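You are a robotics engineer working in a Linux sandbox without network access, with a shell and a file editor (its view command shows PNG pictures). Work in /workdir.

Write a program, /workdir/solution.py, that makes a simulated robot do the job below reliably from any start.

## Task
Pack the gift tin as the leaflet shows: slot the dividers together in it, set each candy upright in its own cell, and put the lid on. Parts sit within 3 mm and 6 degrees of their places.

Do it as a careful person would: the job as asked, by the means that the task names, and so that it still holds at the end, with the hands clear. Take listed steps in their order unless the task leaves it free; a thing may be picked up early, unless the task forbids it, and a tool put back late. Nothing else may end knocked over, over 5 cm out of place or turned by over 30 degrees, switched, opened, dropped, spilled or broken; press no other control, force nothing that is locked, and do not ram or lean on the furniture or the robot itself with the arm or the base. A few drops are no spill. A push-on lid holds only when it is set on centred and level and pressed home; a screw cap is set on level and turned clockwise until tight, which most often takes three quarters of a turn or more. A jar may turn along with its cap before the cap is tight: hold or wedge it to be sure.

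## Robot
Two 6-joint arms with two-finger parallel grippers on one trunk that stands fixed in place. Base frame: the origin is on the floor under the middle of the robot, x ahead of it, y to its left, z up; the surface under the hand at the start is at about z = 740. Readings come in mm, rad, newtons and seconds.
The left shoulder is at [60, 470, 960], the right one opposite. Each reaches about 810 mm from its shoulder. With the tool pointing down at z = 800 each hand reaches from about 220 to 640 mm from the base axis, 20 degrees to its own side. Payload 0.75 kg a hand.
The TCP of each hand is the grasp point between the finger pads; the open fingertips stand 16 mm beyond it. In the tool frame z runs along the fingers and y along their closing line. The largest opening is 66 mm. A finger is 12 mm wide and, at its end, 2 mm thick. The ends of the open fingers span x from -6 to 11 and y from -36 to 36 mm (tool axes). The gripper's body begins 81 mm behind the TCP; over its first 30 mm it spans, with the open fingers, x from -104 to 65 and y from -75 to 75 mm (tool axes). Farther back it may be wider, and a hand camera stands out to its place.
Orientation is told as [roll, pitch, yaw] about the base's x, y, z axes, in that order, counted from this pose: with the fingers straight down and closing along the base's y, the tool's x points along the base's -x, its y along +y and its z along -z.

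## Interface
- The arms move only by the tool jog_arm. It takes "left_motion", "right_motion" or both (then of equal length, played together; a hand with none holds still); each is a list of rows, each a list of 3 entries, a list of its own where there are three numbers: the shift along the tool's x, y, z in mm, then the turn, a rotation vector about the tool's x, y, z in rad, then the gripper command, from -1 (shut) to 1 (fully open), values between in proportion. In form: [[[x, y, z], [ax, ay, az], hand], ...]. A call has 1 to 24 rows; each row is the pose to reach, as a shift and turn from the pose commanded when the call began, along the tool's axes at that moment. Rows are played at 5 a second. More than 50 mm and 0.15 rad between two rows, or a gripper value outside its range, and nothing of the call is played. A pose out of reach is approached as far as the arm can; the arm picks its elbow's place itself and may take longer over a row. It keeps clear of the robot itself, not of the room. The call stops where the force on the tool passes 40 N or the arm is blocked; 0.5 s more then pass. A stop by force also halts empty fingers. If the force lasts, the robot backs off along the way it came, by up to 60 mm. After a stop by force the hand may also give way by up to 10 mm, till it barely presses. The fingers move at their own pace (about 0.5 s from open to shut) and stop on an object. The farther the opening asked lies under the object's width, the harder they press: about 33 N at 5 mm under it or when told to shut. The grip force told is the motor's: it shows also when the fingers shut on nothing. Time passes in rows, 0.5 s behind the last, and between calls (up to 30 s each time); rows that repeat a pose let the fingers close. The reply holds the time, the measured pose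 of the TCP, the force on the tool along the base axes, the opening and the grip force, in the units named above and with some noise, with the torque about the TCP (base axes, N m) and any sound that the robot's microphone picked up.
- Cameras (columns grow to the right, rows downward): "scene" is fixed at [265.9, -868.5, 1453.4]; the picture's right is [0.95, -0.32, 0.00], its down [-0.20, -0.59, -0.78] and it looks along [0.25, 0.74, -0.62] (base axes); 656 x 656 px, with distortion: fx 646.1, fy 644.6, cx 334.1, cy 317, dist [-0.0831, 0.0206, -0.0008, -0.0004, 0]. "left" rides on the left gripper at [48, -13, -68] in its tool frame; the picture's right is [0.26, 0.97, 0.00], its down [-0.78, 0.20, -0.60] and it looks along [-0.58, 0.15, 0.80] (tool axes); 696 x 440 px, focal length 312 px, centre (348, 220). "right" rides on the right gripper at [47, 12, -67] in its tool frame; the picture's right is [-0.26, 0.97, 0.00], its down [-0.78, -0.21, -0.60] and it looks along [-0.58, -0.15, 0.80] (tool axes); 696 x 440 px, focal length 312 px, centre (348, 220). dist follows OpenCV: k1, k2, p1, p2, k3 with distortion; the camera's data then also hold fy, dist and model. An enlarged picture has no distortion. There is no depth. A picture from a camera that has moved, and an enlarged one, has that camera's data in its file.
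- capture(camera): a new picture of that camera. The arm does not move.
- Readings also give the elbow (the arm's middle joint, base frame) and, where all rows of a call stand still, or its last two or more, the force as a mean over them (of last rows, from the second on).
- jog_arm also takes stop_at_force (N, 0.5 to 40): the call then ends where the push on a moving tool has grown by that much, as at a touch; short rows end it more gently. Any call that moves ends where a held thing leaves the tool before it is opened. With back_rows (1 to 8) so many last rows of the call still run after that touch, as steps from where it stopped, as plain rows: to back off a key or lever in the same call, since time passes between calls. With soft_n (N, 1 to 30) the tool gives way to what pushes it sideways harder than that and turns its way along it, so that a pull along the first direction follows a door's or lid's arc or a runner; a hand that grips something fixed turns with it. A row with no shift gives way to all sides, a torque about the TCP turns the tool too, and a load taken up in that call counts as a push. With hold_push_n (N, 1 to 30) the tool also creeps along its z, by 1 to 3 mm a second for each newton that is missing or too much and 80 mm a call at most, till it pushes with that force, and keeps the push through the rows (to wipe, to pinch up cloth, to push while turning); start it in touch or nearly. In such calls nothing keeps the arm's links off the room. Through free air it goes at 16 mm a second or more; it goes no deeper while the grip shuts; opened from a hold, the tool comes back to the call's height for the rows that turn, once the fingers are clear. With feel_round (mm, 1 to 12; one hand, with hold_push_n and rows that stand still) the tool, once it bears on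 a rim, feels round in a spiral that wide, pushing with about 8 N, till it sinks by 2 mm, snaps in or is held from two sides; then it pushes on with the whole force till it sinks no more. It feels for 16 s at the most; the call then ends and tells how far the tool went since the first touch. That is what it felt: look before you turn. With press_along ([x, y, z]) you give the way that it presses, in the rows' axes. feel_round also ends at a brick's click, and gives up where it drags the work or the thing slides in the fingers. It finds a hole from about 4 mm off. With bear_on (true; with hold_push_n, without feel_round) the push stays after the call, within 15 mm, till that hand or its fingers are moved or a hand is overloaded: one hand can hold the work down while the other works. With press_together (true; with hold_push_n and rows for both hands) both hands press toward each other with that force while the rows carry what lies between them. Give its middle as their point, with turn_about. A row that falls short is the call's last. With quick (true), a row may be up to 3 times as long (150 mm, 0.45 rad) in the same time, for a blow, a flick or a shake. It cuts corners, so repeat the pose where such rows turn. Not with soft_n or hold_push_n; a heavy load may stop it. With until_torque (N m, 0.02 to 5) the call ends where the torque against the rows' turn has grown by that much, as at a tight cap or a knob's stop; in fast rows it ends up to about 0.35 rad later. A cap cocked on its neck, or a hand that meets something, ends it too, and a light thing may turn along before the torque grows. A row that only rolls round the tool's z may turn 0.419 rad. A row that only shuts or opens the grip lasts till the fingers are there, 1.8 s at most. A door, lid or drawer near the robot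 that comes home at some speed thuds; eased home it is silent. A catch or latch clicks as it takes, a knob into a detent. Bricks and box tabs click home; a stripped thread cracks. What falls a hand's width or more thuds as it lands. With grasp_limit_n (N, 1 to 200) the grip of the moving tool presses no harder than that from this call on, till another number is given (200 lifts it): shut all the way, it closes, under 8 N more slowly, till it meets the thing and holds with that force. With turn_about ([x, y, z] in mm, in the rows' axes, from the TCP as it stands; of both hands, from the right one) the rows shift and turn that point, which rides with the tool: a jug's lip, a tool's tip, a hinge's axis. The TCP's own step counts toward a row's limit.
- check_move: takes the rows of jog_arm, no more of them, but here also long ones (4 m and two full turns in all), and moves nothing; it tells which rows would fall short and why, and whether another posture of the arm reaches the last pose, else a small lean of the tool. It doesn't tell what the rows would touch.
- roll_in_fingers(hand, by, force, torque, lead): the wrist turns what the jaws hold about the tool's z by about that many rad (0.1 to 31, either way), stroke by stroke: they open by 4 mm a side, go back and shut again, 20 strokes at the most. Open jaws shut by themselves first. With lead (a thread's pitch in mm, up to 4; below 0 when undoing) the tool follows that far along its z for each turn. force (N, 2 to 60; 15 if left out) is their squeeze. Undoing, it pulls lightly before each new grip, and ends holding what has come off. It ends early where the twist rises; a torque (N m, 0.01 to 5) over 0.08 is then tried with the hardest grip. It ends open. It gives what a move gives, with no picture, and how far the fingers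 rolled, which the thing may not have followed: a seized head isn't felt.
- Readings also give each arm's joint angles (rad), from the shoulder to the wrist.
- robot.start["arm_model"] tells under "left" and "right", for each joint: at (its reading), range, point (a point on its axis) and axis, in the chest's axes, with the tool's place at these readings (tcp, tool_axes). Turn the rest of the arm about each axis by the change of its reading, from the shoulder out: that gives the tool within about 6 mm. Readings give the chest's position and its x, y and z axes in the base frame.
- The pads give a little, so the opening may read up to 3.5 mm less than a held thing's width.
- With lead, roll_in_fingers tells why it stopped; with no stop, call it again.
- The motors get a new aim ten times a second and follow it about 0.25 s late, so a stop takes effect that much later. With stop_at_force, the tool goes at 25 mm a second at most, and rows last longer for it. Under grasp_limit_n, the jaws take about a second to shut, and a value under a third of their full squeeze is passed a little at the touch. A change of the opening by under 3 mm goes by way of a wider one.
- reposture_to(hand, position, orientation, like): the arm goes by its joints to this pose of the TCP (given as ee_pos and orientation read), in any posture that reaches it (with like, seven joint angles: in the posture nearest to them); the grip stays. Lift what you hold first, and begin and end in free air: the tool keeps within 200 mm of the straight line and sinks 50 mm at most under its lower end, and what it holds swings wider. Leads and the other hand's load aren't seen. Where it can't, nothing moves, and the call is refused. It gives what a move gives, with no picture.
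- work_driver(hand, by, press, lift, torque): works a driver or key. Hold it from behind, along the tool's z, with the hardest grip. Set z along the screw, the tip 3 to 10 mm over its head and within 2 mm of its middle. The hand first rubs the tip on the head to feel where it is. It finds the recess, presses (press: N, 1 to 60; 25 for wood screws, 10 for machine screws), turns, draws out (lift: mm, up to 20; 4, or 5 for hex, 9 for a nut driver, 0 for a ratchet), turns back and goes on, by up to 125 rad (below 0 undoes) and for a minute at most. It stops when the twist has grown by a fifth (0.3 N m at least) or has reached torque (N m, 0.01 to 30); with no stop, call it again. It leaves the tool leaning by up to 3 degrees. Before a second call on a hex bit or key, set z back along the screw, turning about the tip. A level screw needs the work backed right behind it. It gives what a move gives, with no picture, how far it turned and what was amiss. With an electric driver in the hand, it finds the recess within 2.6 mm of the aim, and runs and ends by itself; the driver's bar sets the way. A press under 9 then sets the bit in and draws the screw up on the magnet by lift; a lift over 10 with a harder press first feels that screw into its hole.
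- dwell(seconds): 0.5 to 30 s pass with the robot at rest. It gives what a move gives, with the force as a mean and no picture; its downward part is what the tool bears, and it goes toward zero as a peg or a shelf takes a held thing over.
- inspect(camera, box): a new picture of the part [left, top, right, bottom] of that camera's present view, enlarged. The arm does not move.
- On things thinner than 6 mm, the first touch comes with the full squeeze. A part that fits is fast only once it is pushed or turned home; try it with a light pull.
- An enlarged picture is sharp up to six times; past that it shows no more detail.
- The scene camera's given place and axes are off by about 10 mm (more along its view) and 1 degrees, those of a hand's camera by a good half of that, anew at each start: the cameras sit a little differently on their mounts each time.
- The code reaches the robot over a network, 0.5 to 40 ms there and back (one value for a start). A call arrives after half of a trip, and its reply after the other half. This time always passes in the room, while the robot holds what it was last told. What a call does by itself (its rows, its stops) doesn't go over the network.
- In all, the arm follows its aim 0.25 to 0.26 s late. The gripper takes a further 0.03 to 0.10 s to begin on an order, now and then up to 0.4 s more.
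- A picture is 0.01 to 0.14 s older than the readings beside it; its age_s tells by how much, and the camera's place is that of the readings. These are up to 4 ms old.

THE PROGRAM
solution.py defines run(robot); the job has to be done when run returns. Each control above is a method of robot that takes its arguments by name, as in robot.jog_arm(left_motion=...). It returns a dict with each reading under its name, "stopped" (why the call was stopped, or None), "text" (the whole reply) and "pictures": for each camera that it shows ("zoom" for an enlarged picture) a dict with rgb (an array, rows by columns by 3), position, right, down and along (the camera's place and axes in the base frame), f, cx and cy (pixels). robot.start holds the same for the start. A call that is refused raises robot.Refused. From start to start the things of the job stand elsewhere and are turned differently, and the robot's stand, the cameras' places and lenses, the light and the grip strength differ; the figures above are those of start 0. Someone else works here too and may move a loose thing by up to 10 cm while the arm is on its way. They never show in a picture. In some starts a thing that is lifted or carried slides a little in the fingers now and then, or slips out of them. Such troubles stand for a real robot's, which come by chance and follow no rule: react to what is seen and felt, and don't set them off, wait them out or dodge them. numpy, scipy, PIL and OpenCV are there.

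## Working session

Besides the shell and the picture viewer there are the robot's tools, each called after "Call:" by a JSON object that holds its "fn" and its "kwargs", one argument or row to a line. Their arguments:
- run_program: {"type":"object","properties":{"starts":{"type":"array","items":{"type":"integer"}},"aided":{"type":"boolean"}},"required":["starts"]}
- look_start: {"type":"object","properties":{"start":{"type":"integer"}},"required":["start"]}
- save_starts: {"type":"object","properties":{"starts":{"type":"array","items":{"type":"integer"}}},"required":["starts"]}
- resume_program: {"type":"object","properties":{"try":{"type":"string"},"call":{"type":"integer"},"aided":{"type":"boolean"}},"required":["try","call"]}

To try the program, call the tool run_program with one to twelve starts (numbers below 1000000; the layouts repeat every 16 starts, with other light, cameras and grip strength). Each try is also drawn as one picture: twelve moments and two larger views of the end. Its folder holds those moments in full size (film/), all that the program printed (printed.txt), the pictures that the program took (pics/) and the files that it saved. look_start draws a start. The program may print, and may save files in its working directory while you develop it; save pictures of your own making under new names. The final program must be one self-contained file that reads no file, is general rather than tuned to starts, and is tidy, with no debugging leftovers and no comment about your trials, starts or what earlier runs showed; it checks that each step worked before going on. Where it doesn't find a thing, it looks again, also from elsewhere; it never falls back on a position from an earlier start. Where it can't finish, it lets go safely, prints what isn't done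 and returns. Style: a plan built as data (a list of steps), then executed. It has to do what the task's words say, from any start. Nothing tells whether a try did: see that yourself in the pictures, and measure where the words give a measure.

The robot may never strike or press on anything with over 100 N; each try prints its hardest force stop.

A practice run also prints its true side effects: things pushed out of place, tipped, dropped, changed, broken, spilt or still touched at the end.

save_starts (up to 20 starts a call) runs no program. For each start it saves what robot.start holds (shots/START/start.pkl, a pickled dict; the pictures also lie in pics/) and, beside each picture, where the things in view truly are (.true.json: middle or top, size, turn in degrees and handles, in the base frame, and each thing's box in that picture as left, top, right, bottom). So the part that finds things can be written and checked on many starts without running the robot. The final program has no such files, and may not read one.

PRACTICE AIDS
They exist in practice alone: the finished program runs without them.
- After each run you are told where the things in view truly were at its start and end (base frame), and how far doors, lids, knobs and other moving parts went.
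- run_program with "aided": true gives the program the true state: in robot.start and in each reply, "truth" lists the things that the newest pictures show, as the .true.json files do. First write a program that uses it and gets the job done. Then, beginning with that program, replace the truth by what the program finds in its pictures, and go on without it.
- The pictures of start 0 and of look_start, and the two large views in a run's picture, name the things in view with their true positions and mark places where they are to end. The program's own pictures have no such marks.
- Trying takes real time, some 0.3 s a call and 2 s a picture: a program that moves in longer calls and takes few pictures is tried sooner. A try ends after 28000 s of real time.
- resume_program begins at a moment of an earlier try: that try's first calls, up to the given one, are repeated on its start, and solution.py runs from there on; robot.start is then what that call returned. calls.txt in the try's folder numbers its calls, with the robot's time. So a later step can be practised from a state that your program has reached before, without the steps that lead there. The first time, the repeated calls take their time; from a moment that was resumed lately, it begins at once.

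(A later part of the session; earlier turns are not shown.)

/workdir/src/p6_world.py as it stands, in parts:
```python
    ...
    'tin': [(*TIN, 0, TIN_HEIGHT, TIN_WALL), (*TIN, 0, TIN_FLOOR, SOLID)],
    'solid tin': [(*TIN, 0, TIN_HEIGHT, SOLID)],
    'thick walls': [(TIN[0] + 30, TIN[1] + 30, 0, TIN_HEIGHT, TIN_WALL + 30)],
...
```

```bash
cd /workdir && sed -i "s/'solid tin': \[(\*TIN, 0, TIN_HEIGHT, SOLID)\]/'solid tin': [(*TIN, 0, CANDY_HEIGHT, SOLID)]/" src/p6_world.py && python build.py dev_run.py && cp solution.py tmp/dev_C.py && python final.py && cp solution.py tmp/final_C.py && (timeout 200 python tmp/hem.py > tmp/h.txt & timeout 200 python tmp/same.py; wait; cat tmp/h.txt); diff tmp/final_B.py tmp/final_C.py
```

```text
undefined set()
unused set()
unused local set_down {'_attempt'}
lines 2115 long []
039_start101/state_06_473.txt True
039_start103/state_10_676.txt True
039_start104/state_12_742.txt True
039_start106/state_14_748.txt True
039_start107/state_07_625.txt True
039_start111/state_01_110.txt True
-107.4 -19.8 90 right closing.axis 0.99 lean 0 open 48 room 3.5 to [ 475.4 -200. ] tilt 81 3 s
-107.4 -19.8 270 right closing.axis 0.99 lean 0 open 48 room 3.5 to [ 475.4 -200. ] tilt 81 3 s
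-107.4 -19.8 75 right closing.axis 0.86 lean 20 open 48 room 2.2 to [ 475.4 -200. ] tilt 81 3 s
-108 30 0 right closing.axis 0.00 lean 0 open 48 room 4.5 to [ 475.4 -200. ] tilt 81 4 s
20 -100 0 left closing.axis 0.99 lean 0 open 48 room 5.0 to [315.4 140. ] tilt 81 3 s
108 0 90 left closing.axis 0.97 lean 20 open 48 room 5.1 to [315.4 140. ] tilt 81 4 s
-150 0 90 right closing.axis 0.00 lean 30 open 48 room 9.1 to [ 490. -180.] tilt 0 0 s
0 0 30 right closing.axis 0.34 lean 0 open 39 room 3.6 to [ 482.7 -212.6] tilt 81 2 s
1056a1057
>     'solid tin': [(*TIN, 0, CANDY_HEIGHT, SOLID)],
1161c1162
<     def grips(self, boxed):
---
>     def grips(self, any_way):
1164c1165
<         A toppled candy is held across its axis, to be turned; boxed in a cell, any way that fits.
---
>         A toppled candy is held across its axis, so that it can be turned, unless any way will do.
1172c1173
<         ways = (itertools.product(range(0, 360, 10), (-20, 0, 20), (0, 2, -2), [4]) if boxed
---
>         ways = (itertools.product(range(0, 360, 10), (-20, 0, 20), (0, 2, -2), [4]) if any_way
1295c1296
<     if part.kind not in CANDIES or not in_tin(part, parts):
---
>     if part.kind not in CANDIES:
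1297a1299,1300
>     if not in_tin(part, parts):     # no finger may reach over the wall and pinch it too
>         return [*parts, Part('solid tin', tin)]
1318c1321
< def plan_transfer(arms, part, goals, parts, most_lean=90):
---
> def plan_transfer(arms, part, goals, parts, most_lean=90, any_way=False):
1324c1327
<     grips = [(grip, drawback) for grip, drawback in part.grips(boxed) if -grip[2, 0] <= math.sin(most_lean * DEG)]
---
>     grips = [(grip, drawback) for grip, drawback in part.grips(any_way) if -grip[2, 0] <= math.sin(most_lean * DEG)]
1357c1360,1361
<     A toppled candy is turned as nearly upright on the way as one grip allows.
---
>     A toppled candy is turned as nearly upright on the way as one grip allows; one that is hemmed
>     in is only carried clear, held any way that fits.
1361,1363c1365,1370
<     tilt, step = tilt_of(candy.pose) / DEG, 30 if candy.toppled else 60
<     tilts = [0] if not candy.toppled else [tilt] if in_tin(candy, parts) else [0, 20, RESTING_TILTS[0], tilt]
<     for tilt, rank, spots in itertools.product(tilts, (0, 3, 6, 9, 14, 20, 30), routes):
---
>     ways, step = [(0, False)], 60
>     if candy.toppled:
>         present = tilt_of(candy.pose) / DEG
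>         tilts = () if in_tin(candy, parts) else (0, 20, RESTING_TILTS[0], present)
>         ways, step = [(tilt, False) for tilt in tilts] + [(present, True)], 30
>     for (tilt, any_way), rank, spots in itertools.product(ways, (0, 3, 6, 9, 14, 20, 30), routes):
1366c1373
<             first = plan_transfer(arms, candy, poses, parts)
---
>             first = plan_transfer(arms, candy, poses, parts, any_way=any_way)
```

Call:
{"fn": "run_program", "kwargs": {
  "starts": [3011,4000,4001,4003,4004,4006,4007,4009,4010,4012,4014,4015]
}}

```text
start 3011: the program ran to its end; ended at 1449 s after 1019 calls; force stops 0; side effects: none; picture: runs/048_start3011/film.png
truly, at the start (base frame, mm): gift tin middle [532.0, 3.0, 761.0], turned 137.0 degrees; short divider middle [390.0, 320.0, 756.0], turned -14.0 degrees; long divider middle [380.0, 281.0, 756.0], turned -14.0 degrees; short divider middle [371.0, 242.0, 756.0], turned -14.0 degrees; long divider middle [361.0, 204.0, 756.0], turned -14.0 degrees; pecan praline middle [352.0, 70.0, 755.0], turned -96.0 degrees; divinity candy middle [646.0, -228.0, 755.0], turned 29.0 degrees; pecan chocolate middle [374.0, -225.0, 759.0], turned -55.0 degrees; pecan praline middle [296.0, -206.0, 755.0], turned 108.0 degrees; foil truffle middle [454.0, -322.0, 759.0], turned 141.0 degrees; pecan praline middle [566.0, -244.0, 759.0], turned 84.0 degrees; pecan chocolate middle [296.0, 21.0, 755.0], turned -3.0 degrees; divinity candy middle [327.0, -93.0, 755.0], turned 164.0 degrees; pecan praline middle [665.0, -342.0, 755.0], turned -45.0 degrees; window lid middle [675.0, 286.0, 759.0], turned 121.0 degrees; candy tray middle [469.0, -304.0, 744.0], turned -91.0 degrees
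truly, at the end (base frame, mm): gift tin middle [360.0, -2.0, 761.0], turned 108.0 degrees; short divider middle [370.0, -30.0, 753.0], turned -163.0 degrees; long divider middle [386.0, 6.0, 753.0], turned -72.0 degrees; short divider middle [351.0, 26.0, 753.0], turned -163.0 degrees; long divider middle [335.0, -10.0, 753.0], turned -72.0 degrees; pecan praline middle [328.0, -73.0, 758.0], turned 108.0 degrees; divinity candy middle [411.0, 16.0, 758.0], turned 109.0 degrees; pecan chocolate middle [428.0, -40.0, 758.0], turned 109.0 degrees; pecan praline middle [342.0, 54.0, 758.0], turned 107.0 degrees; foil truffle middle [360.0, -3.0, 758.0], turned -170.0 degrees; pecan praline middle [378.0, -58.0, 758.0], turned 109.0 degrees; pecan chocolate middle [291.0, 38.0, 758.0], turned -73.0 degrees; divinity candy middle [309.0, -19.0, 758.0], turned 108.0 degrees; pecan praline middle [393.0, 70.0, 758.0], turned -72.0 degrees; window lid middle [361.0, -2.0, 790.0], turned 108.0 degrees; blue flavor card middle [431.0, 588.0, 766.0], turned -90.0 degrees
The tin is packed and closed.

start 4000: the program ran to its end; ended at 1258 s after 914 calls; force stops 0; side effects: none; picture: runs/048_start4000/film.png
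truly, at the start (base frame, mm): gift tin middle [433.0, -62.0, 761.0], turned -175.0 degrees; short divider middle [373.0, 235.0, 756.0], turned 26.0 degrees; long divider middle [391.0, 199.0, 756.0], turned 26.0 degrees; short divider middle [409.0, 163.0, 756.0], turned 26.0 degrees; long divider middle [427.0, 127.0, 756.0], turned 26.0 degrees; pecan praline middle [280.0, -129.0, 755.0], turned 19.0 degrees; divinity candy middle [620.0, -111.0, 755.0], turned 171.0 degrees; pecan chocolate middle [330.0, -190.0, 755.0], turned 9.0 degrees; pecan praline middle [623.0, -277.0, 755.0], turned 93.0 degrees; foil truffle middle [613.0, -176.0, 755.0], turned 64.0 degrees; pecan praline middle [405.0, -375.0, 759.0], turned -55.0 degrees; pecan chocolate middle [668.0, -411.0, 755.0], turned 76.0 degrees; divinity candy middle [313.0, -318.0, 755.0], turned -92.0 degrees; pecan praline middle [696.0, -480.0, 755.0], turned 6.0 degrees; window lid middle [630.0, 202.0, 759.0], turned -90.0 degrees; divider block middle [400.0, 181.0, 747.0], turned -64.0 degrees
truly, at the end (base frame, mm): gift tin middle [340.0, -20.0, 761.0], turned 176.0 degrees; short divider middle [311.0, -18.0, 753.0], turned 86.0 degrees; long divider middle [339.0, -47.0, 753.0], turned -4.0 degrees; short divider middle [370.0, -22.0, 753.0], turned 86.0 degrees; long divider middle [343.0, 6.0, 753.0], turned 176.0 degrees; pecan praline middle [281.0, -16.0, 758.0], turned -4.0 degrees; divinity candy middle [337.0, -73.0, 758.0], turned 176.0 degrees; pecan chocolate middle [402.0, 29.0, 758.0], turned 177.0 degrees; pecan praline middle [399.0, -24.0, 758.0], turned -4.0 degrees; foil truffle middle [340.0, -20.0, 758.0], turned 146.0 degrees; pecan praline middle [286.0, 36.0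, 758.0], turned 176.0 degrees; pecan chocolate middle [279.0, -70.0, 758.0], turned -3.0 degrees; divinity candy middle [344.0, 33.0, 758.0], turned 175.0 degrees; pecan praline middle [394.0, -76.0, 758.0], turned -3.0 degrees; window lid middle [341.0, -21.0, 790.0], turned 176.0 degrees; sign post middle [433.0, 552.0, 788.0], turned -90.0 degrees
The tin is packed and closed.

start 4001: the program ran to its end; ended at 1284 s after 925 calls; force stops 0; side effects: none; picture: runs/048_start4001/film.png
truly, at the start (base frame, mm): gift tin middle [548.0, -97.0, 761.0], turned 2.0 degrees; short divider middle [389.0, 190.0, 756.0], turned 1.0 degrees; long divider middle [389.0, 150.0, 756.0], turned 1.0 degrees; short divider middle [390.0, 110.0, 756.0], turned 1.0 degrees; long divider middle [390.0, 70.0, 756.0], turned 1.0 degrees; pecan praline middle [410.0, -527.0, 755.0], turned -57.0 degrees; divinity candy middle [651.0, -259.0, 755.0], turned -4.0 degrees; pecan chocolate middle [305.0, -311.0, 755.0], turned 38.0 degrees; pecan praline middle [300.0, -238.0, 755.0], turned 129.0 degrees; foil truffle middle [587.0, -224.0, 755.0], turned 85.0 degrees; pecan praline middle [344.0, -40.0, 755.0], turned 148.0 degrees; pecan chocolate middle [517.0, -324.0, 759.0], turned -121.0 degrees; divinity candy middle [435.0, -317.0, 759.0], turned 166.0 degrees; pecan praline middle [529.0, -447.0, 759.0], turned -48.0 degrees; window lid middle [664.0, 194.0, 759.0], turned 143.0 degrees; candy tray middle [475.0, -370.0, 744.0], turned -90.0 degrees
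truly, at the end (base frame, mm): gift tin middle [351.0, -52.0, 761.0], turned 2.0 degrees; short divider middle [380.0, -51.0, 753.0], turned 94.0 degrees; long divider middle [349.0, -26.0, 753.0], turned 2.0 degrees; short divider middle [322.0, -53.0, 753.0], turned -86.0 degrees; long divider middle [353.0, -79.0, 753.0], turned 2.0 degrees; pecan praline middle [289.0, -2.0, 758.0], turned -175.0 degrees; divinity candy middle [348.0, 2.0, 758.0], turned 2.0 degrees; pecan chocolate middle [408.0, 4.0, 758.0], turned 3.0 degrees; pecan praline middle [293.0, -54.0, 758.0], turned -179.0 degrees; foil truffle middle [351.0, -50.0, 758.0], turned 111.0 degrees; pecan praline middle [409.0, -49.0, 758.0], turned 3.0 degrees; pecan chocolate middle [295.0, -107.0, 758.0], turned -180.0 degrees; divinity candy middle [353.0, -106.0, 758.0], turned 2.0 degrees; pecan praline middle [413.0, -102.0, 758.0], turned 5.0 degrees; window lid middle [351.0, -53.0, 790.0], turned -178.0 degrees; sign post middle [433.0, 552.0, 788.0], turned -90.0 degrees
close: the left arm stopped: stopped in row 8 (left hand): the held thing left the tool; the commanded pose is now the measured one
The tin is packed and closed.

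start 4003: the program ran to its end; ended at 1465 s after 1010 calls; force stops 0; side effects: none; picture: runs/048_start4003/film.png
truly, at the start (base frame, mm): gift tin middle [532.0, 3.0, 761.0], turned 137.0 degrees; short divider middle [390.0, 320.0, 756.0], turned -14.0 degrees; long divider middle [380.0, 281.0, 756.0], turned -14.0 degrees; short divider middle [371.0, 243.0, 756.0], turned -14.0 degrees; long divider middle [361.0, 204.0, 756.0], turned -14.0 degrees; pecan praline middle [352.0, 70.0, 755.0], turned -96.0 degrees; divinity candy middle [646.0, -228.0, 755.0], turned 29.0 degrees; pecan chocolate middle [374.0, -225.0, 759.0], turned -55.0 degrees; pecan praline middle [296.0, -206.0, 755.0], turned 108.0 degrees; foil truffle middle [454.0, -322.0, 759.0], turned 141.0 degrees; pecan praline middle [566.0, -244.0, 759.0], turned 85.0 degrees; pecan chocolate middle [296.0, 21.0, 755.0], turned -3.0 degrees; divinity candy middle [327.0, -93.0, 755.0], turned 164.0 degrees; pecan praline middle [665.0, -342.0, 755.0], turned -45.0 degrees; window lid middle [675.0, 287.0, 759.0], turned 122.0 degrees; candy tray middle [469.0, -304.0, 744.0], turned -90.0 degrees
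truly, at the end (base frame, mm): gift tin middle [361.0, -2.0, 761.0], turned 107.0 degrees; short divider middle [370.0, -30.0, 753.0], turned -161.0 degrees; long divider middle [387.0, 7.0, 753.0], turned -72.0 degrees; short divider middle [353.0, 26.0, 753.0], turned -162.0 degrees; long divider middle [336.0, -10.0, 753.0], turned -73.0 degrees; pecan praline middle [329.0, -74.0, 758.0], turned 108.0 degrees; divinity candy middle [411.0, 13.0, 758.0], turned 106.0 degrees; pecan chocolate middle [429.0, -41.0, 758.0], turned -70.0 degrees; pecan praline middle [345.0, 53.0, 758.0], turned 107.0 degrees; foil truffle middle [360.0, -2.0, 758.0], turned -171.0 degrees; pecan praline middle [380.0, -59.0, 758.0], turned 108.0 degrees; pecan chocolate middle [294.0, 39.0, 758.0], turned -72.0 degrees; divinity candy middle [310.0, -18.0, 758.0], turned 108.0 degrees; pecan praline middle [395.0, 70.0, 758.0], turned -73.0 degrees; window lid middle [362.0, -2.0, 790.0], turned 107.0 degrees; blue flavor card middle [431.0, 588.0, 766.0], turned -90.0 degrees
pack chocolate -1 -1: the chocolate is not where it was
The tin is packed and closed.

start 4004: the program ran to its end; ended at 1395 s after 1036 calls; force stops 0; side effects: none; picture: runs/048_start4004/film.png
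truly, at the start (base frame, mm): gift tin middle [554.0, 30.0, 761.0], turned -177.0 degrees; short divider middle [386.0, 363.0, 756.0], turned 14.0 degrees; long divider middle [396.0, 324.0, 756.0], turned 14.0 degrees; short divider middle [406.0, 285.0, 756.0], turned 14.0 degrees; long divider middle [416.0, 247.0, 756.0], turned 14.0 degrees; pecan praline middle [268.0, 36.0, 755.0], turned -114.0 degrees; divinity candy middle [385.0, -156.0, 759.0], turned 168.0 degrees; pecan chocolate middle [518.0, -383.0, 755.0], turned 81.0 degrees; pecan praline middle [357.0, -304.0, 759.0], turned -11.0 degrees; foil truffle middle [606.0, -116.0, 755.0], turned 112.0 degrees; pecan praline middle [364.0, -30.0, 755.0], turned 149.0 degrees; pecan chocolate middle [524.0, -319.0, 759.0], turned -134.0 degrees; divinity candy middle [481.0, -259.0, 759.0], turned -11.0 degrees; pecan praline middle [370.0, 44.0, 755.0], turned -80.0 degrees; window lid middle [641.0, 313.0, 759.0], turned 172.0 degrees; candy tray middle [425.0, -220.0, 744.0], turned -90.0 degrees
truly, at the end (base frame, mm): gift tin middle [356.0, -1.0, 761.0], turned -176.0 degrees; short divider middle [327.0, -2.0, 753.0], turned -86.0 degrees; long divider middle [357.0, -27.0, 753.0], turned -176.0 degrees; short divider middle [385.0, 1.0, 753.0], turned 94.0 degrees; long divider middle [354.0, 26.0, 753.0], turned 4.0 degrees; pecan praline middle [415.0, 4.0, 758.0], turned -174.0 degrees; divinity candy middle [360.0, -54.0, 758.0], turned -177.0 degrees; pecan chocolate middle [302.0, -57.0, 758.0], turned 3.0 degrees; pecan praline middle [418.0, -49.0, 758.0], turned 6.0 degrees; foil truffle middle [356.0, -1.0, 758.0], turned 155.0 degrees; pecan praline middle [294.0, 48.0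, 758.0], turned 3.0 degrees; pecan chocolate middle [411.0, 56.0, 758.0], turned 5.0 degrees; divinity candy middle [354.0, 52.0, 758.0], turned -177.0 degrees; pecan praline middle [297.0, -4.0, 758.0], turned -178.0 degrees; window lid middle [356.0, -2.0, 790.0], turned -176.0 degrees; divider block middle [401.0, 305.0, 747.0], turned -76.0 degrees
The tin is packed and closed.

start 4006: the program ran to its end; ended at 1464 s after 1029 calls; force stops 0; side effects: none; picture: runs/048_start4006/film.png
truly, at the start (base frame, mm): gift tin middle [568.0, -16.0, 761.0], turned 3.0 degrees; short divider middle [358.0, 262.0, 756.0], turned 5.0 degrees; long divider middle [362.0, 222.0, 756.0], turned 5.0 degrees; short divider middle [366.0, 182.0, 756.0], turned 5.0 degrees; long divider middle [369.0, 142.0, 756.0], turned 5.0 degrees; pecan praline middle [569.0, -278.0, 759.0], turned 140.0 degrees; divinity candy middle [648.0, -179.0, 755.0], turned -144.0 degrees; pecan chocolate middle [399.0, -356.0, 759.0], turned -26.0 degrees; pecan praline middle [387.0, 51.0, 755.0], turned -113.0 degrees; foil truffle middle [640.0, -409.0, 755.0], turned 129.0 degrees; pecan praline middle [288.0, -200.0, 755.0], turned 109.0 degrees; pecan chocolate middle [340.0, -87.0, 755.0], turned 158.0 degrees; divinity candy middle [307.0, -373.0, 755.0], turned -144.0 degrees; pecan praline middle [567.0, -363.0, 759.0], turned 179.0 degrees; window lid middle [657.0, 317.0, 759.0], turned 35.0 degrees; divider block middle [364.0, 202.0, 747.0], turned -85.0 degrees
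truly, at the end (base frame, mm): gift tin middle [358.0, -2.0, 761.0], turned 7.0 degrees; short divider middle [388.0, 2.0, 753.0], turned 97.0 degrees; long divider middle [355.0, 25.0, 753.0], turned -173.0 degrees; short divider middle [329.0, -5.0, 753.0], turned -83.0 degrees; long divider middle [361.0, -28.0, 753.0], turned -173.0 degrees; pecan praline middle [301.0, -7.0, 758.0], turned -174.0 degrees; divinity candy middle [352.0, 51.0, 758.0], turned -173.0 degrees; pecan chocolate middle [410.0, 57.0, 758.0], turned -173.0 degrees; pecan praline middle [423.0, -46.0, 758.0], turned -172.0 degrees; foil truffle middle [358.0, -1.0, 758.0], turned -103.0 degrees; pecan praline middle [294.0, 45.0, 758.0], turned 6.0 degrees; pecan chocolate middle [307.0, -61.0, 758.0], turned -173.0 degrees; divinity candy middle [365.0, -55.0, 758.0], turned -172.0 degrees; pecan praline middle [417.0, 6.0, 758.0], turned -173.0 degrees; window lid middle [358.0, -2.0, 790.0], turned 7.0 degrees; blue flavor card middle [431.0, 588.0, 766.0], turned -90.0 degrees
The tin is packed and closed.

start 4007: the program ran to its end; ended at 1691 s after 1196 calls; force stops 0; side effects: none; picture: runs/048_start4007/film.png
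truly, at the start (base frame, mm): gift tin middle [561.0, 142.0, 761.0], turned -180.0 degrees; short divider middle [424.0, 405.0, 756.0], turned -20.0 degrees; long divider middle [410.0, 367.0, 756.0], turned -20.0 degrees; short divider middle [397.0, 329.0, 756.0], turned -20.0 degrees; long divider middle [383.0, 292.0, 756.0], turned -20.0 degrees; pecan praline middle [434.0, -324.0, 755.0], turned -172.0 degrees; divinity candy middle [654.0, -320.0, 755.0], turned 134.0 degrees; pecan chocolate middle [386.0, 111.0, 755.0], turned -65.0 degrees; pecan praline middle [535.0, -158.0, 759.0], turned -110.0 degrees; foil truffle middle [316.0, 69.0, 755.0], turned -164.0 degrees; pecan praline middle [314.0, -74.0, 755.0], turned 98.0 degrees; pecan chocolate middle [598.0, 1.0, 755.0], turned 25.0 degrees; divinity candy middle [572.0, -89.0, 759.0], turned 3.0 degrees; pecan praline middle [685.0, -229.0, 755.0], turned -56.0 degrees; window lid middle [734.0, 407.0, 759.0], turned -4.0 degrees; divider block middle [404.0, 348.0, 747.0], turned -110.0 degrees
truly, at the end (base frame, mm): gift tin middle [353.0, 46.0, 761.0], turned 179.0 degrees; short divider middle [324.0, 46.0, 753.0], turned -90.0 degrees; long divider middle [353.0, 19.0, 753.0], turned -1.0 degrees; short divider middle [383.0, 46.0, 753.0], turned 89.0 degrees; long divider middle [353.0, 73.0, 753.0], turned -1.0 degrees; pecan praline middle [295.0, 102.0, 758.0], turned 1.0 degrees; divinity candy middle [355.0, 100.0, 758.0], turned -2.0 degrees; pecan chocolate middle [412.0, 97.0, 758.0], turned 178.0 degrees; pecan praline middle [411.0, 46.0, 758.0], turned -178.0 degrees; foil truffle middle [353.0, 47.0, 758.0], turned 102.0 degrees; pecan praline middle [294.0, 47.0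, 758.0], turned -1.0 degrees; pecan chocolate middle [295.0, -6.0, 758.0], turned -1.0 degrees; divinity candy middle [353.0, -5.0, 758.0], turned -3.0 degrees; pecan praline middle [411.0, -9.0, 758.0], turned 0.0 degrees; window lid middle [353.0, 46.0, 790.0], turned -1.0 degrees; divider block middle [404.0, 348.0, 747.0], turned -110.0 degrees
The tin is packed and closed.

start 4009: the program ran to its end; ended at 1301 s after 940 calls; force stops 0; side effects: none; picture: runs/048_start4009/film.png
truly, at the start (base frame, mm): gift tin middle [478.0, -34.0, 761.0], turned -15.0 degrees; short divider middle [401.0, 264.0, 756.0], turned -6.0 degrees; long divider middle [396.0, 224.0, 756.0], turned -6.0 degrees; short divider middle [392.0, 185.0, 756.0], turned -6.0 degrees; long divider middle [388.0, 145.0, 756.0], turned -6.0 degrees; pecan praline middle [295.0, -105.0, 755.0], turned -149.0 degrees; divinity candy middle [311.0, 48.0, 755.0], turned 87.0 degrees; pecan chocolate middle [376.0, -227.0, 759.0], turned 126.0 degrees; pecan praline middle [415.0, -301.0, 759.0], turned 59.0 degrees; foil truffle middle [610.0, -256.0, 755.0], turned 159.0 degrees; pecan praline middle [656.0, -330.0, 755.0], turned -85.0 degrees; pecan chocolate middle [643.0, 44.0, 755.0], turned -66.0 degrees; divinity candy middle [504.0, -342.0, 759.0], turned -29.0 degrees; pecan praline middle [342.0, -352.0, 759.0], turned -52.0 degrees; window lid middle [627.0, 244.0, 759.0], turned 170.0 degrees; divider block middle [394.0, 204.0, 747.0], turned -96.0 degrees
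truly, at the end (base frame, mm): gift tin middle [357.0, 0.0, 761.0], turned -16.0 degrees; short divider middle [386.0, -8.0, 753.0], turned 74.0 degrees; long divider middle [365.0, 26.0, 753.0], turned 164.0 degrees; short divider middle [330.0, 8.0, 753.0], turned -106.0 degrees; long divider middle [351.0, -26.0, 753.0], turned 164.0 degrees; pecan praline middle [414.0, -16.0, 758.0], turned -16.0 degrees; divinity candy middle [372.0, 52.0, 758.0], turned 164.0 degrees; pecan chocolate middle [287.0, -36.0, 758.0], turned 166.0 degrees; pecan praline middle [399.0, -67.0, 758.0], turned 162.0 degrees; foil truffle middle [357.0, 1.0, 758.0], turned -121.0 degrees; pecan praline middle [316.0, 67.0, 758.0], turned -16.0 degrees; pecan chocolate middle [428.0, 36.0, 758.0], turned -16.0 degrees; divinity candy middle [343.0, -52.0, 758.0], turned -15.0 degrees; pecan praline middle [302.0, 16.0, 758.0], turned 165.0 degrees; window lid middle [357.0, 0.0, 790.0], turned 164.0 degrees; blue flavor card middle [431.0, 588.0, 766.0], turned -90.0 degrees
The tin is packed and closed.

start 4010: the program ran to its end; ended at 1500 s after 1063 calls; force stops 0; side effects: none; picture: runs/048_start4010/film.png
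truly, at the start (base frame, mm): gift tin middle [594.0, 73.0, 761.0], turned -168.0 degrees; short divider middle [420.0, 399.0, 756.0], turned -5.0 degrees; long divider middle [417.0, 359.0, 756.0], turned -5.0 degrees; short divider middle [413.0, 319.0, 756.0], turned -5.0 degrees; long divider middle [409.0, 279.0, 756.0], turned -5.0 degrees; pecan praline middle [341.0, -247.0, 755.0], turned -172.0 degrees; divinity candy middle [539.0, -368.0, 755.0], turned -53.0 degrees; pecan chocolate middle [437.0, 43.0, 755.0], turned 165.0 degrees; pecan praline middle [651.0, -352.0, 755.0], turned -138.0 degrees; foil truffle middle [635.0, -93.0, 755.0], turned 101.0 degrees; pecan praline middle [284.0, -276.0, 755.0], turned -152.0 degrees; pecan chocolate middle [432.0, -277.0, 759.0], turned -96.0 degrees; divinity candy middle [466.0, -143.0, 759.0], turned -126.0 degrees; pecan praline middle [400.0, 135.0, 755.0], turned -40.0 degrees; window lid middle [734.0, 320.0, 759.0], turned -114.0 degrees; candy tray middle [475.0, -220.0, 744.0], turned -90.0 degrees
truly, at the end (base frame, mm): gift tin middle [366.0, -10.0, 761.0], turned -178.0 degrees; short divider middle [337.0, -11.0, 753.0], turned -88.0 degrees; long divider middle [367.0, -37.0, 753.0], turned -178.0 degrees; short divider middle [396.0, -9.0, 753.0], turned 92.0 degrees; long divider middle [365.0, 17.0, 753.0], turned 2.0 degrees; pecan praline middle [424.0, -8.0, 758.0], turned -179.0 degrees; divinity candy middle [364.0, 43.0, 758.0], turned 2.0 degrees; pecan chocolate middle [422.0, 45.0, 758.0], turned 0.0 degrees; pecan praline middle [426.0, -61.0, 758.0], turned -179.0 degrees; foil truffle middle [366.0, -9.0, 758.0], turned 13.0 degrees; pecan praline middle [308.0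, -12.0, 758.0], turned -179.0 degrees; pecan chocolate middle [309.0, -64.0, 758.0], turned 2.0 degrees; divinity candy middle [368.0, -63.0, 758.0], turned -178.0 degrees; pecan praline middle [306.0, 42.0, 758.0], turned -178.0 degrees; window lid middle [366.0, -10.0, 790.0], turned -178.0 degrees; blue flavor card middle [431.0, 638.0, 766.0], turned -90.0 degrees
bring tin: the left arm stopped: stopped in row 8 (left hand): the held thing left the tool; the commanded pose is now the measured one
The tin is packed and closed.

start 4012: the program ran to its end; ended at 1337 s after 943 calls; force stops 0; side effects: none; picture: runs/048_start4012/film.png
truly, at the start (base frame, mm): gift tin middle [547.0, 132.0, 761.0], turned -86.0 degrees; short divider middle [418.0, 416.0, 756.0], turned -11.0 degrees; long divider middle [410.0, 377.0, 756.0], turned -11.0 degrees; short divider middle [403.0, 337.0, 756.0], turned -11.0 degrees; long divider middle [395.0, 298.0, 756.0], turned -11.0 degrees; pecan praline middle [297.0, -177.0, 755.0], turned 169.0 degrees; divinity candy middle [321.0, -98.0, 755.0], turned 2.0 degrees; pecan chocolate middle [352.0, 66.0, 755.0], turned 50.0 degrees; pecan praline middle [551.0, -8.0, 755.0], turned 16.0 degrees; foil truffle middle [658.0, -251.0, 755.0], turned -148.0 degrees; pecan praline middle [314.0, -31.0, 755.0], turned -95.0 degrees; pecan chocolate middle [416.0, 81.0, 755.0], turned 165.0 degrees; divinity candy middle [316.0, -308.0, 755.0], turned 141.0 degrees; pecan praline middle [442.0, -142.0, 759.0], turned -130.0 degrees; window lid middle [689.0, 352.0, 759.0], turned 91.0 degrees; candy tray middle [475.0, -170.0, 744.0], turned -90.0 degrees
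truly, at the end (base frame, mm): gift tin middle [350.0, 49.0, 761.0], turned -85.0 degrees; short divider middle [352.0, 19.0, 753.0], turned -177.0 degrees; long divider middle [376.0, 50.0, 753.0], turned 95.0 degrees; short divider middle [347.0, 78.0, 753.0], turned -176.0 degrees; long divider middle [323.0, 47.0, 753.0], turned -85.0 degrees; pecan praline middle [344.0, 106.0, 758.0], turned 96.0 degrees; divinity candy middle [298.0, 44.0, 758.0], turned -85.0 degrees; pecan chocolate middle [293.0, 104.0, 758.0], turned -85.0 degrees; pecan praline middle [399.0, 112.0, 758.0], turned 94.0 degrees; foil truffle middle [350.0, 48.0, 758.0], turned -113.0 degrees; pecan praline middle [354.0, -9.0, 758.0], turned -84.0 degrees; pecan chocolate middle [407.0, -5.0, 758.0], turned -85.0 degrees; divinity candy middle [402.0, 52.0, 758.0], turned -85.0 degrees; pecan praline middle [301.0, -14.0, 758.0], turned 94.0 degrees; window lid middle [350.0, 48.0, 790.0], turned 95.0 degrees; divider block middle [406.0, 357.0, 747.0], turned -101.0 degrees
The tin is packed and closed.

start 4014: the program ran to its end; ended at 1356 s after 974 calls; force stops 0; side effects: none; picture: runs/048_start4014/film.png
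truly, at the start (base frame, mm): gift tin middle [615.0, 142.0, 761.0], turned -89.0 degrees; short divider middle [356.0, 304.0, 756.0], turned 18.0 degrees; long divider middle [368.0, 266.0, 756.0], turned 18.0 degrees; short divider middle [381.0, 228.0, 756.0], turned 18.0 degrees; long divider middle [394.0, 190.0, 756.0], turned 18.0 degrees; pecan praline middle [328.0, -205.0, 755.0], turned -4.0 degrees; divinity candy middle [412.0, 53.0, 755.0], turned 82.0 degrees; pecan chocolate middle [679.0, -317.0, 755.0], turned -37.0 degrees; pecan praline middle [496.0, -301.0, 759.0], turned 13.0 degrees; foil truffle middle [383.0, -30.0, 755.0], turned -30.0 degrees; pecan praline middle [546.0, -374.0, 755.0], turned 117.0 degrees; pecan chocolate middle [615.0, -9.0, 755.0], turned 72.0 degrees; divinity candy middle [489.0, -174.0, 759.0], turned -1.0 degrees; pecan praline middle [286.0, -70.0, 755.0], turned 84.0 degrees; window lid middle [601.0, 393.0, 759.0], turned 88.0 degrees; candy tray middle [475.0, -220.0, 744.0], turned -90.0 degrees
truly, at the end (base frame, mm): gift tin middle [351.0, -2.0, 761.0], turned -87.0 degrees; short divider middle [353.0, -32.0, 753.0], turned -177.0 degrees; long divider middle [378.0, -1.0, 753.0], turned 93.0 degrees; short divider middle [350.0, 28.0, 753.0], turned -177.0 degrees; long divider middle [324.0, -4.0, 753.0], turned 93.0 degrees; pecan praline middle [400.0, 59.0, 758.0], turned -87.0 degrees; divinity candy middle [403.0, 1.0, 758.0], turned 93.0 degrees; pecan chocolate middle [296.0, 54.0, 758.0], turned 93.0 degrees; pecan praline middle [354.0, -60.0, 758.0], turned -87.0 degrees; foil truffle middle [350.0, -1.0, 758.0], turned 0.0 degrees; pecan praline middle [301.0, -62.0, 758.0], turned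 93.0 degrees; pecan chocolate middle [407.0, -57.0, 758.0], turned 93.0 degrees; divinity candy middle [297.0, -4.0, 758.0], turned -87.0 degrees; pecan praline middle [348.0, 56.0, 758.0], turned -87.0 degrees; window lid middle [352.0, -2.0, 790.0], turned 93.0 degrees; blue flavor card middle [431.0, 638.0, 766.0], turned -90.0 degrees
The tin is packed and closed.

start 4015: the program ran to its end; ended at 1367 s after 957 calls; force stops 0; side effects: none; picture: runs/048_start4015/film.png
truly, at the start (base frame, mm): gift tin middle [487.0, 121.0, 761.0], turned 0.0 degrees; short divider middle [373.0, 433.0, 756.0], turned -9.0 degrees; long divider middle [367.0, 393.0, 756.0], turned -9.0 degrees; short divider middle [360.0, 354.0, 756.0], turned -9.0 degrees; long divider middle [354.0, 314.0, 756.0], turned -9.0 degrees; pecan praline middle [295.0, -174.0, 755.0], turned -59.0 degrees; divinity candy middle [622.0, -196.0, 755.0], turned 90.0 degrees; pecan chocolate middle [522.0, -105.0, 759.0], turned 136.0 degrees; pecan praline middle [610.0, -324.0, 755.0], turned 44.0 degrees; foil truffle middle [287.0, -13.0, 755.0], turned 42.0 degrees; pecan praline middle [372.0, -322.0, 755.0], turned -162.0 degrees; pecan chocolate middle [305.0, 109.0, 755.0], turned -176.0 degrees; divinity candy middle [636.0, 119.0, 755.0], turned 69.0 degrees; pecan praline middle [627.0, 49.0, 755.0], turned -21.0 degrees; window lid middle [647.0, 397.0, 759.0], turned -9.0 degrees; candy tray middle [475.0, -170.0, 744.0], turned -90.0 degrees
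truly, at the end (base frame, mm): gift tin middle [351.0, 54.0, 761.0], turned 0.0 degrees; short divider middle [322.0, 54.0, 753.0], turned 90.0 degrees; long divider middle [351.0, 27.0, 753.0], turned 0.0 degrees; short divider middle [380.0, 54.0, 753.0], turned 91.0 degrees; long divider middle [351.0, 81.0, 753.0], turned 0.0 degrees; pecan praline middle [410.0, 52.0, 758.0], turned 179.0 degrees; divinity candy middle [351.0, 107.0, 758.0], turned 178.0 degrees; pecan chocolate middle [411.0, 106.0, 758.0], turned 179.0 degrees; pecan praline middle [291.0, 106.0, 758.0], turned 179.0 degrees; foil truffle middle [351.0, 54.0, 758.0], turned -47.0 degrees; pecan praline middle [292.0, 53.0, 758.0], turned -179.0 degrees; pecan chocolate middle [293.0, 1.0, 758.0], turned 180.0 degrees; divinity candy middle [351.0, 0.0, 758.0], turned 0.0 degrees; pecan praline middle [409.0, -1.0, 758.0], turned -2.0 degrees; window lid middle [352.0, 54.0, 790.0], turned 180.0 degrees; divider block middle [364.0, 373.0, 747.0], turned -99.0 degrees
The tin is packed and closed.
```

```bash
cd /workdir && cat > tmp/e048.txt <<'E'
3011 360 -2 108 370 -30 -163 386 6 -72 351 26 -163 335 -10 -72 328 -73 108 411 16 109 428 -40 109 342 54 107 360 -3 -170 378 -58 109 291 38 -73 309 -19 108 393 70 -72 361 -2 108
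4000 340 -20 176 311 -18 86 339 -47 -4 370 -22 86 343 6 176 281 -16 -4 337 -73 176 402 29 177 399 -24 -4 340 -20 146 286 36 176 279 -70 -3 344 33 175 394 -76 -3 341 -21 176
4001 351 -52 2 380 -51 94 349 -26 2 322 -53 -86 353 -79 2 289 -2 -175 348 2 2 408 4 3 293 -54 -179 351 -50 111 409 -49 3 295 -107 -180 353 -106 2 413 -102 5 351 -53 -178
4003 361 -2 107 370 -30 -161 387 7 -72 353 26 -162 336 -10 -73 329 -74 108 411 13 106 429 -41 -70 345 53 107 360 -2 -171 380 -59 108 294 39 -72 310 -18 108 395 70 -73 362 -2 107
4004 356 -1 -176 327 -2 -86 357 -27 -176 385 1 94 354 26 4 415 4 -174 360 -54 -177 302 -57 3 418 -49 6 356 -1 155 294 48 3 411 56 5 354 52 -177 297 -4 -178 356 -2 -176
4006 358 -2 7 388 2 97 355 25 -173 329 -5 -83 361 -28 -173 301 -7 -174 352 51 -173 410 57 -173 423 -46 -172 358 -1 -103 294 45 6 307 -61 -173 365 -55 -172 417 6 -173 358 -2 7
4007 353 46 179 324 46 -90 353 19 -1 383 46 89 353 73 -1 295 102 1 355 100 -2 412 97 178 411 46 -178 353 47 102 294 47 -1 295 -6 -1 353 -5 -3 411 -9 0 353 46 -1
4009 357 0 -16 386 -8 74 365 26 164 330 8 -106 351 -26 164 414 -16 -16 372 52 164 287 -36 166 399 -67 162 357 1 -121 316 67 -16 428 36 -16 343 -52 -15 302 16 165 357 0 164
4010 366 -10 -178 337 -11 -88 367 -37 -178 396 -9 92 365 17 2 424 -8 -179 364 43 2 422 45 0 426 -61 -179 366 -9 13 308 -12 -179 309 -64 2 368 -63 -178 306 42 -178 366 -10 -178
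4012 350 49 -85 352 19 -177 376 50 95 347 78 -176 323 47 -85 344 106 96 298 44 -85 293 104 -85 399 112 94 350 48 -113 354 -9 -84 407 -5 -85 402 52 -85 301 -14 94 350 48 95
4014 351 -2 -87 353 -32 -177 378 -1 93 350 28 -177 324 -4 93 400 59 -87 403 1 93 296 54 93 354 -60 -87 350 -1 0 301 -62 93 407 -57 93 297 -4 -87 348 56 -87 352 -2 93
4015 351 54 0 322 54 90 351 27 0 380 54 91 351 81 0 410 52 179 351 107 178 411 106 179 291 106 179 351 54 -47 292 53 -179 293 1 180 351 0 0 409 -1 -2 352 54 180
E
python tmp/ends.py tmp/e048.txt; cmp solution.py tmp/final_C.py && cmp solution.py runs/048_start4015/solution.py && echo same-as-run; grep -nE "open\(|pickle|LOG\(|# dev|truth" solution.py; python - <<'E'
from PIL import Image
import glob
W=Image.new('RGB',(464*4,293*3))
for i,d in enumerate(sorted(glob.glob('runs/048_*'))):
    z=sorted(glob.glob(d+'/pics/*zoom.png'),key=lambda f:int(f.split('/')[-1].split('_')[0]))[-1]
    W.paste(Image.open(z).convert('RGB').resize((464,293)),(464*(i%4),293*(i//4)))
W.save('tmp/v.png')
E
```

```text
3011 cells ok | vs tin: 1.6 mm (C (-1, -1)) 1.0 deg | vs mean of tin, lid, dividers: 2.0 mm (C (-1, -1)) 1.3 deg
4000 cells ok | vs tin: 1.5 mm (C (1, 1)) 1.0 deg | vs mean of tin, lid, dividers: 2.2 mm (P (-1, 1)) 1.0 deg
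4001 cells ok | vs tin: 2.0 mm (T (0, 0)) 3.0 deg | vs mean of tin, lid, dividers: 2.4 mm (T (0, 0)) 2.7 deg
4003 cells ok | vs tin: 2.1 mm (P (-1, 0)) 3.0 deg | vs mean of tin, lid, dividers: 1.9 mm (D (0, -1)) 2.3 deg
4004 cells ok | vs tin: 1.7 mm (D (0, -1)) 2.0 deg | vs mean of tin, lid, dividers: 1.9 mm (D (0, -1)) 2.0 deg
4006 cells ok | vs tin: 2.5 mm (P (-1, 0)) 1.0 deg | vs mean of tin, lid, dividers: 2.2 mm (P (-1, 0)) 1.0 deg
4007 cells ok | vs tin: 2.5 mm (D (0, 1)) 3.0 deg | vs mean of tin, lid, dividers: 2.4 mm (D (0, 1)) 2.8 deg
4009 cells ok | vs tin: 1.4 mm (C (-1, -1)) 2.0 deg | vs mean of tin, lid, dividers: 1.1 mm (T (0, 0)) 2.0 deg
4010 cells ok | vs tin: 1.4 mm (C (1, 1)) 2.0 deg | vs mean of tin, lid, dividers: 1.4 mm (C (1, 1)) 2.0 deg
4012 cells ok | vs tin: 2.0 mm (D (0, 1)) 2.0 deg | vs mean of tin, lid, dividers: 1.6 mm (C (-1, -1)) 1.5 deg
4014 cells ok | vs tin: 1.4 mm (T (0, 0)) 0.0 deg | vs mean of tin, lid, dividers: 1.8 mm (T (0, 0)) 0.0 deg
4015 cells ok | vs tin: 2.0 mm (P (1, 0)) 2.0 deg | vs mean of tin, lid, dividers: 2.2 mm (P (1, 0)) 2.2 deg
same-as-run
```

View /workdir/tmp/v.png

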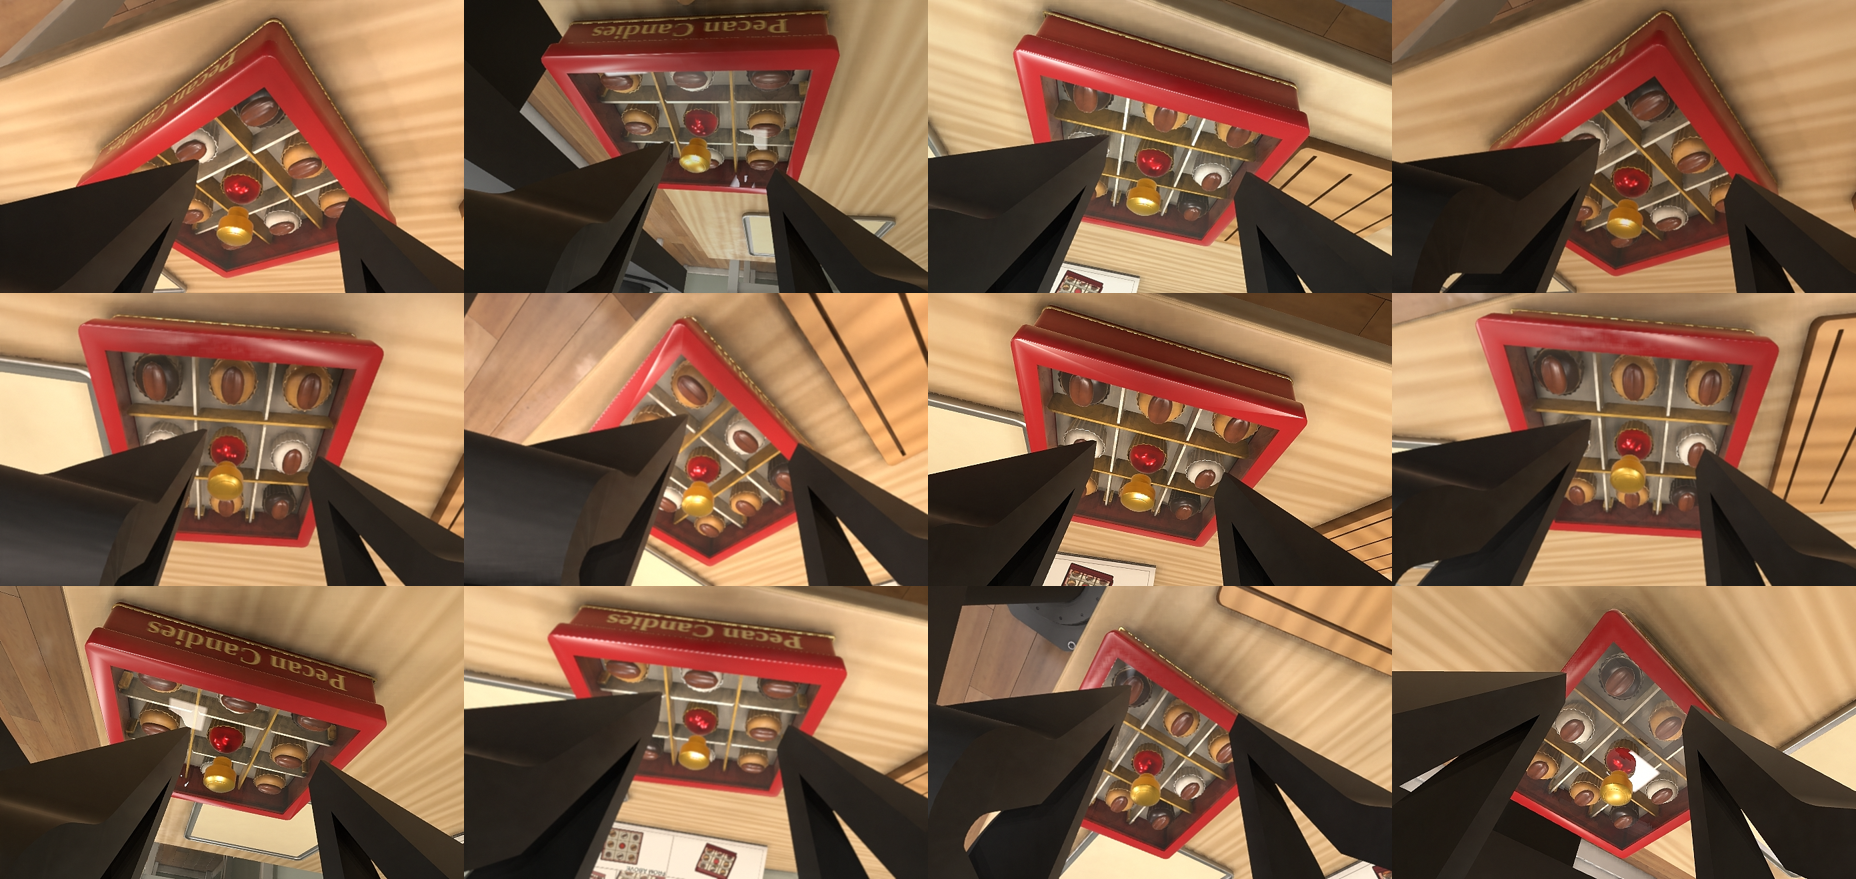

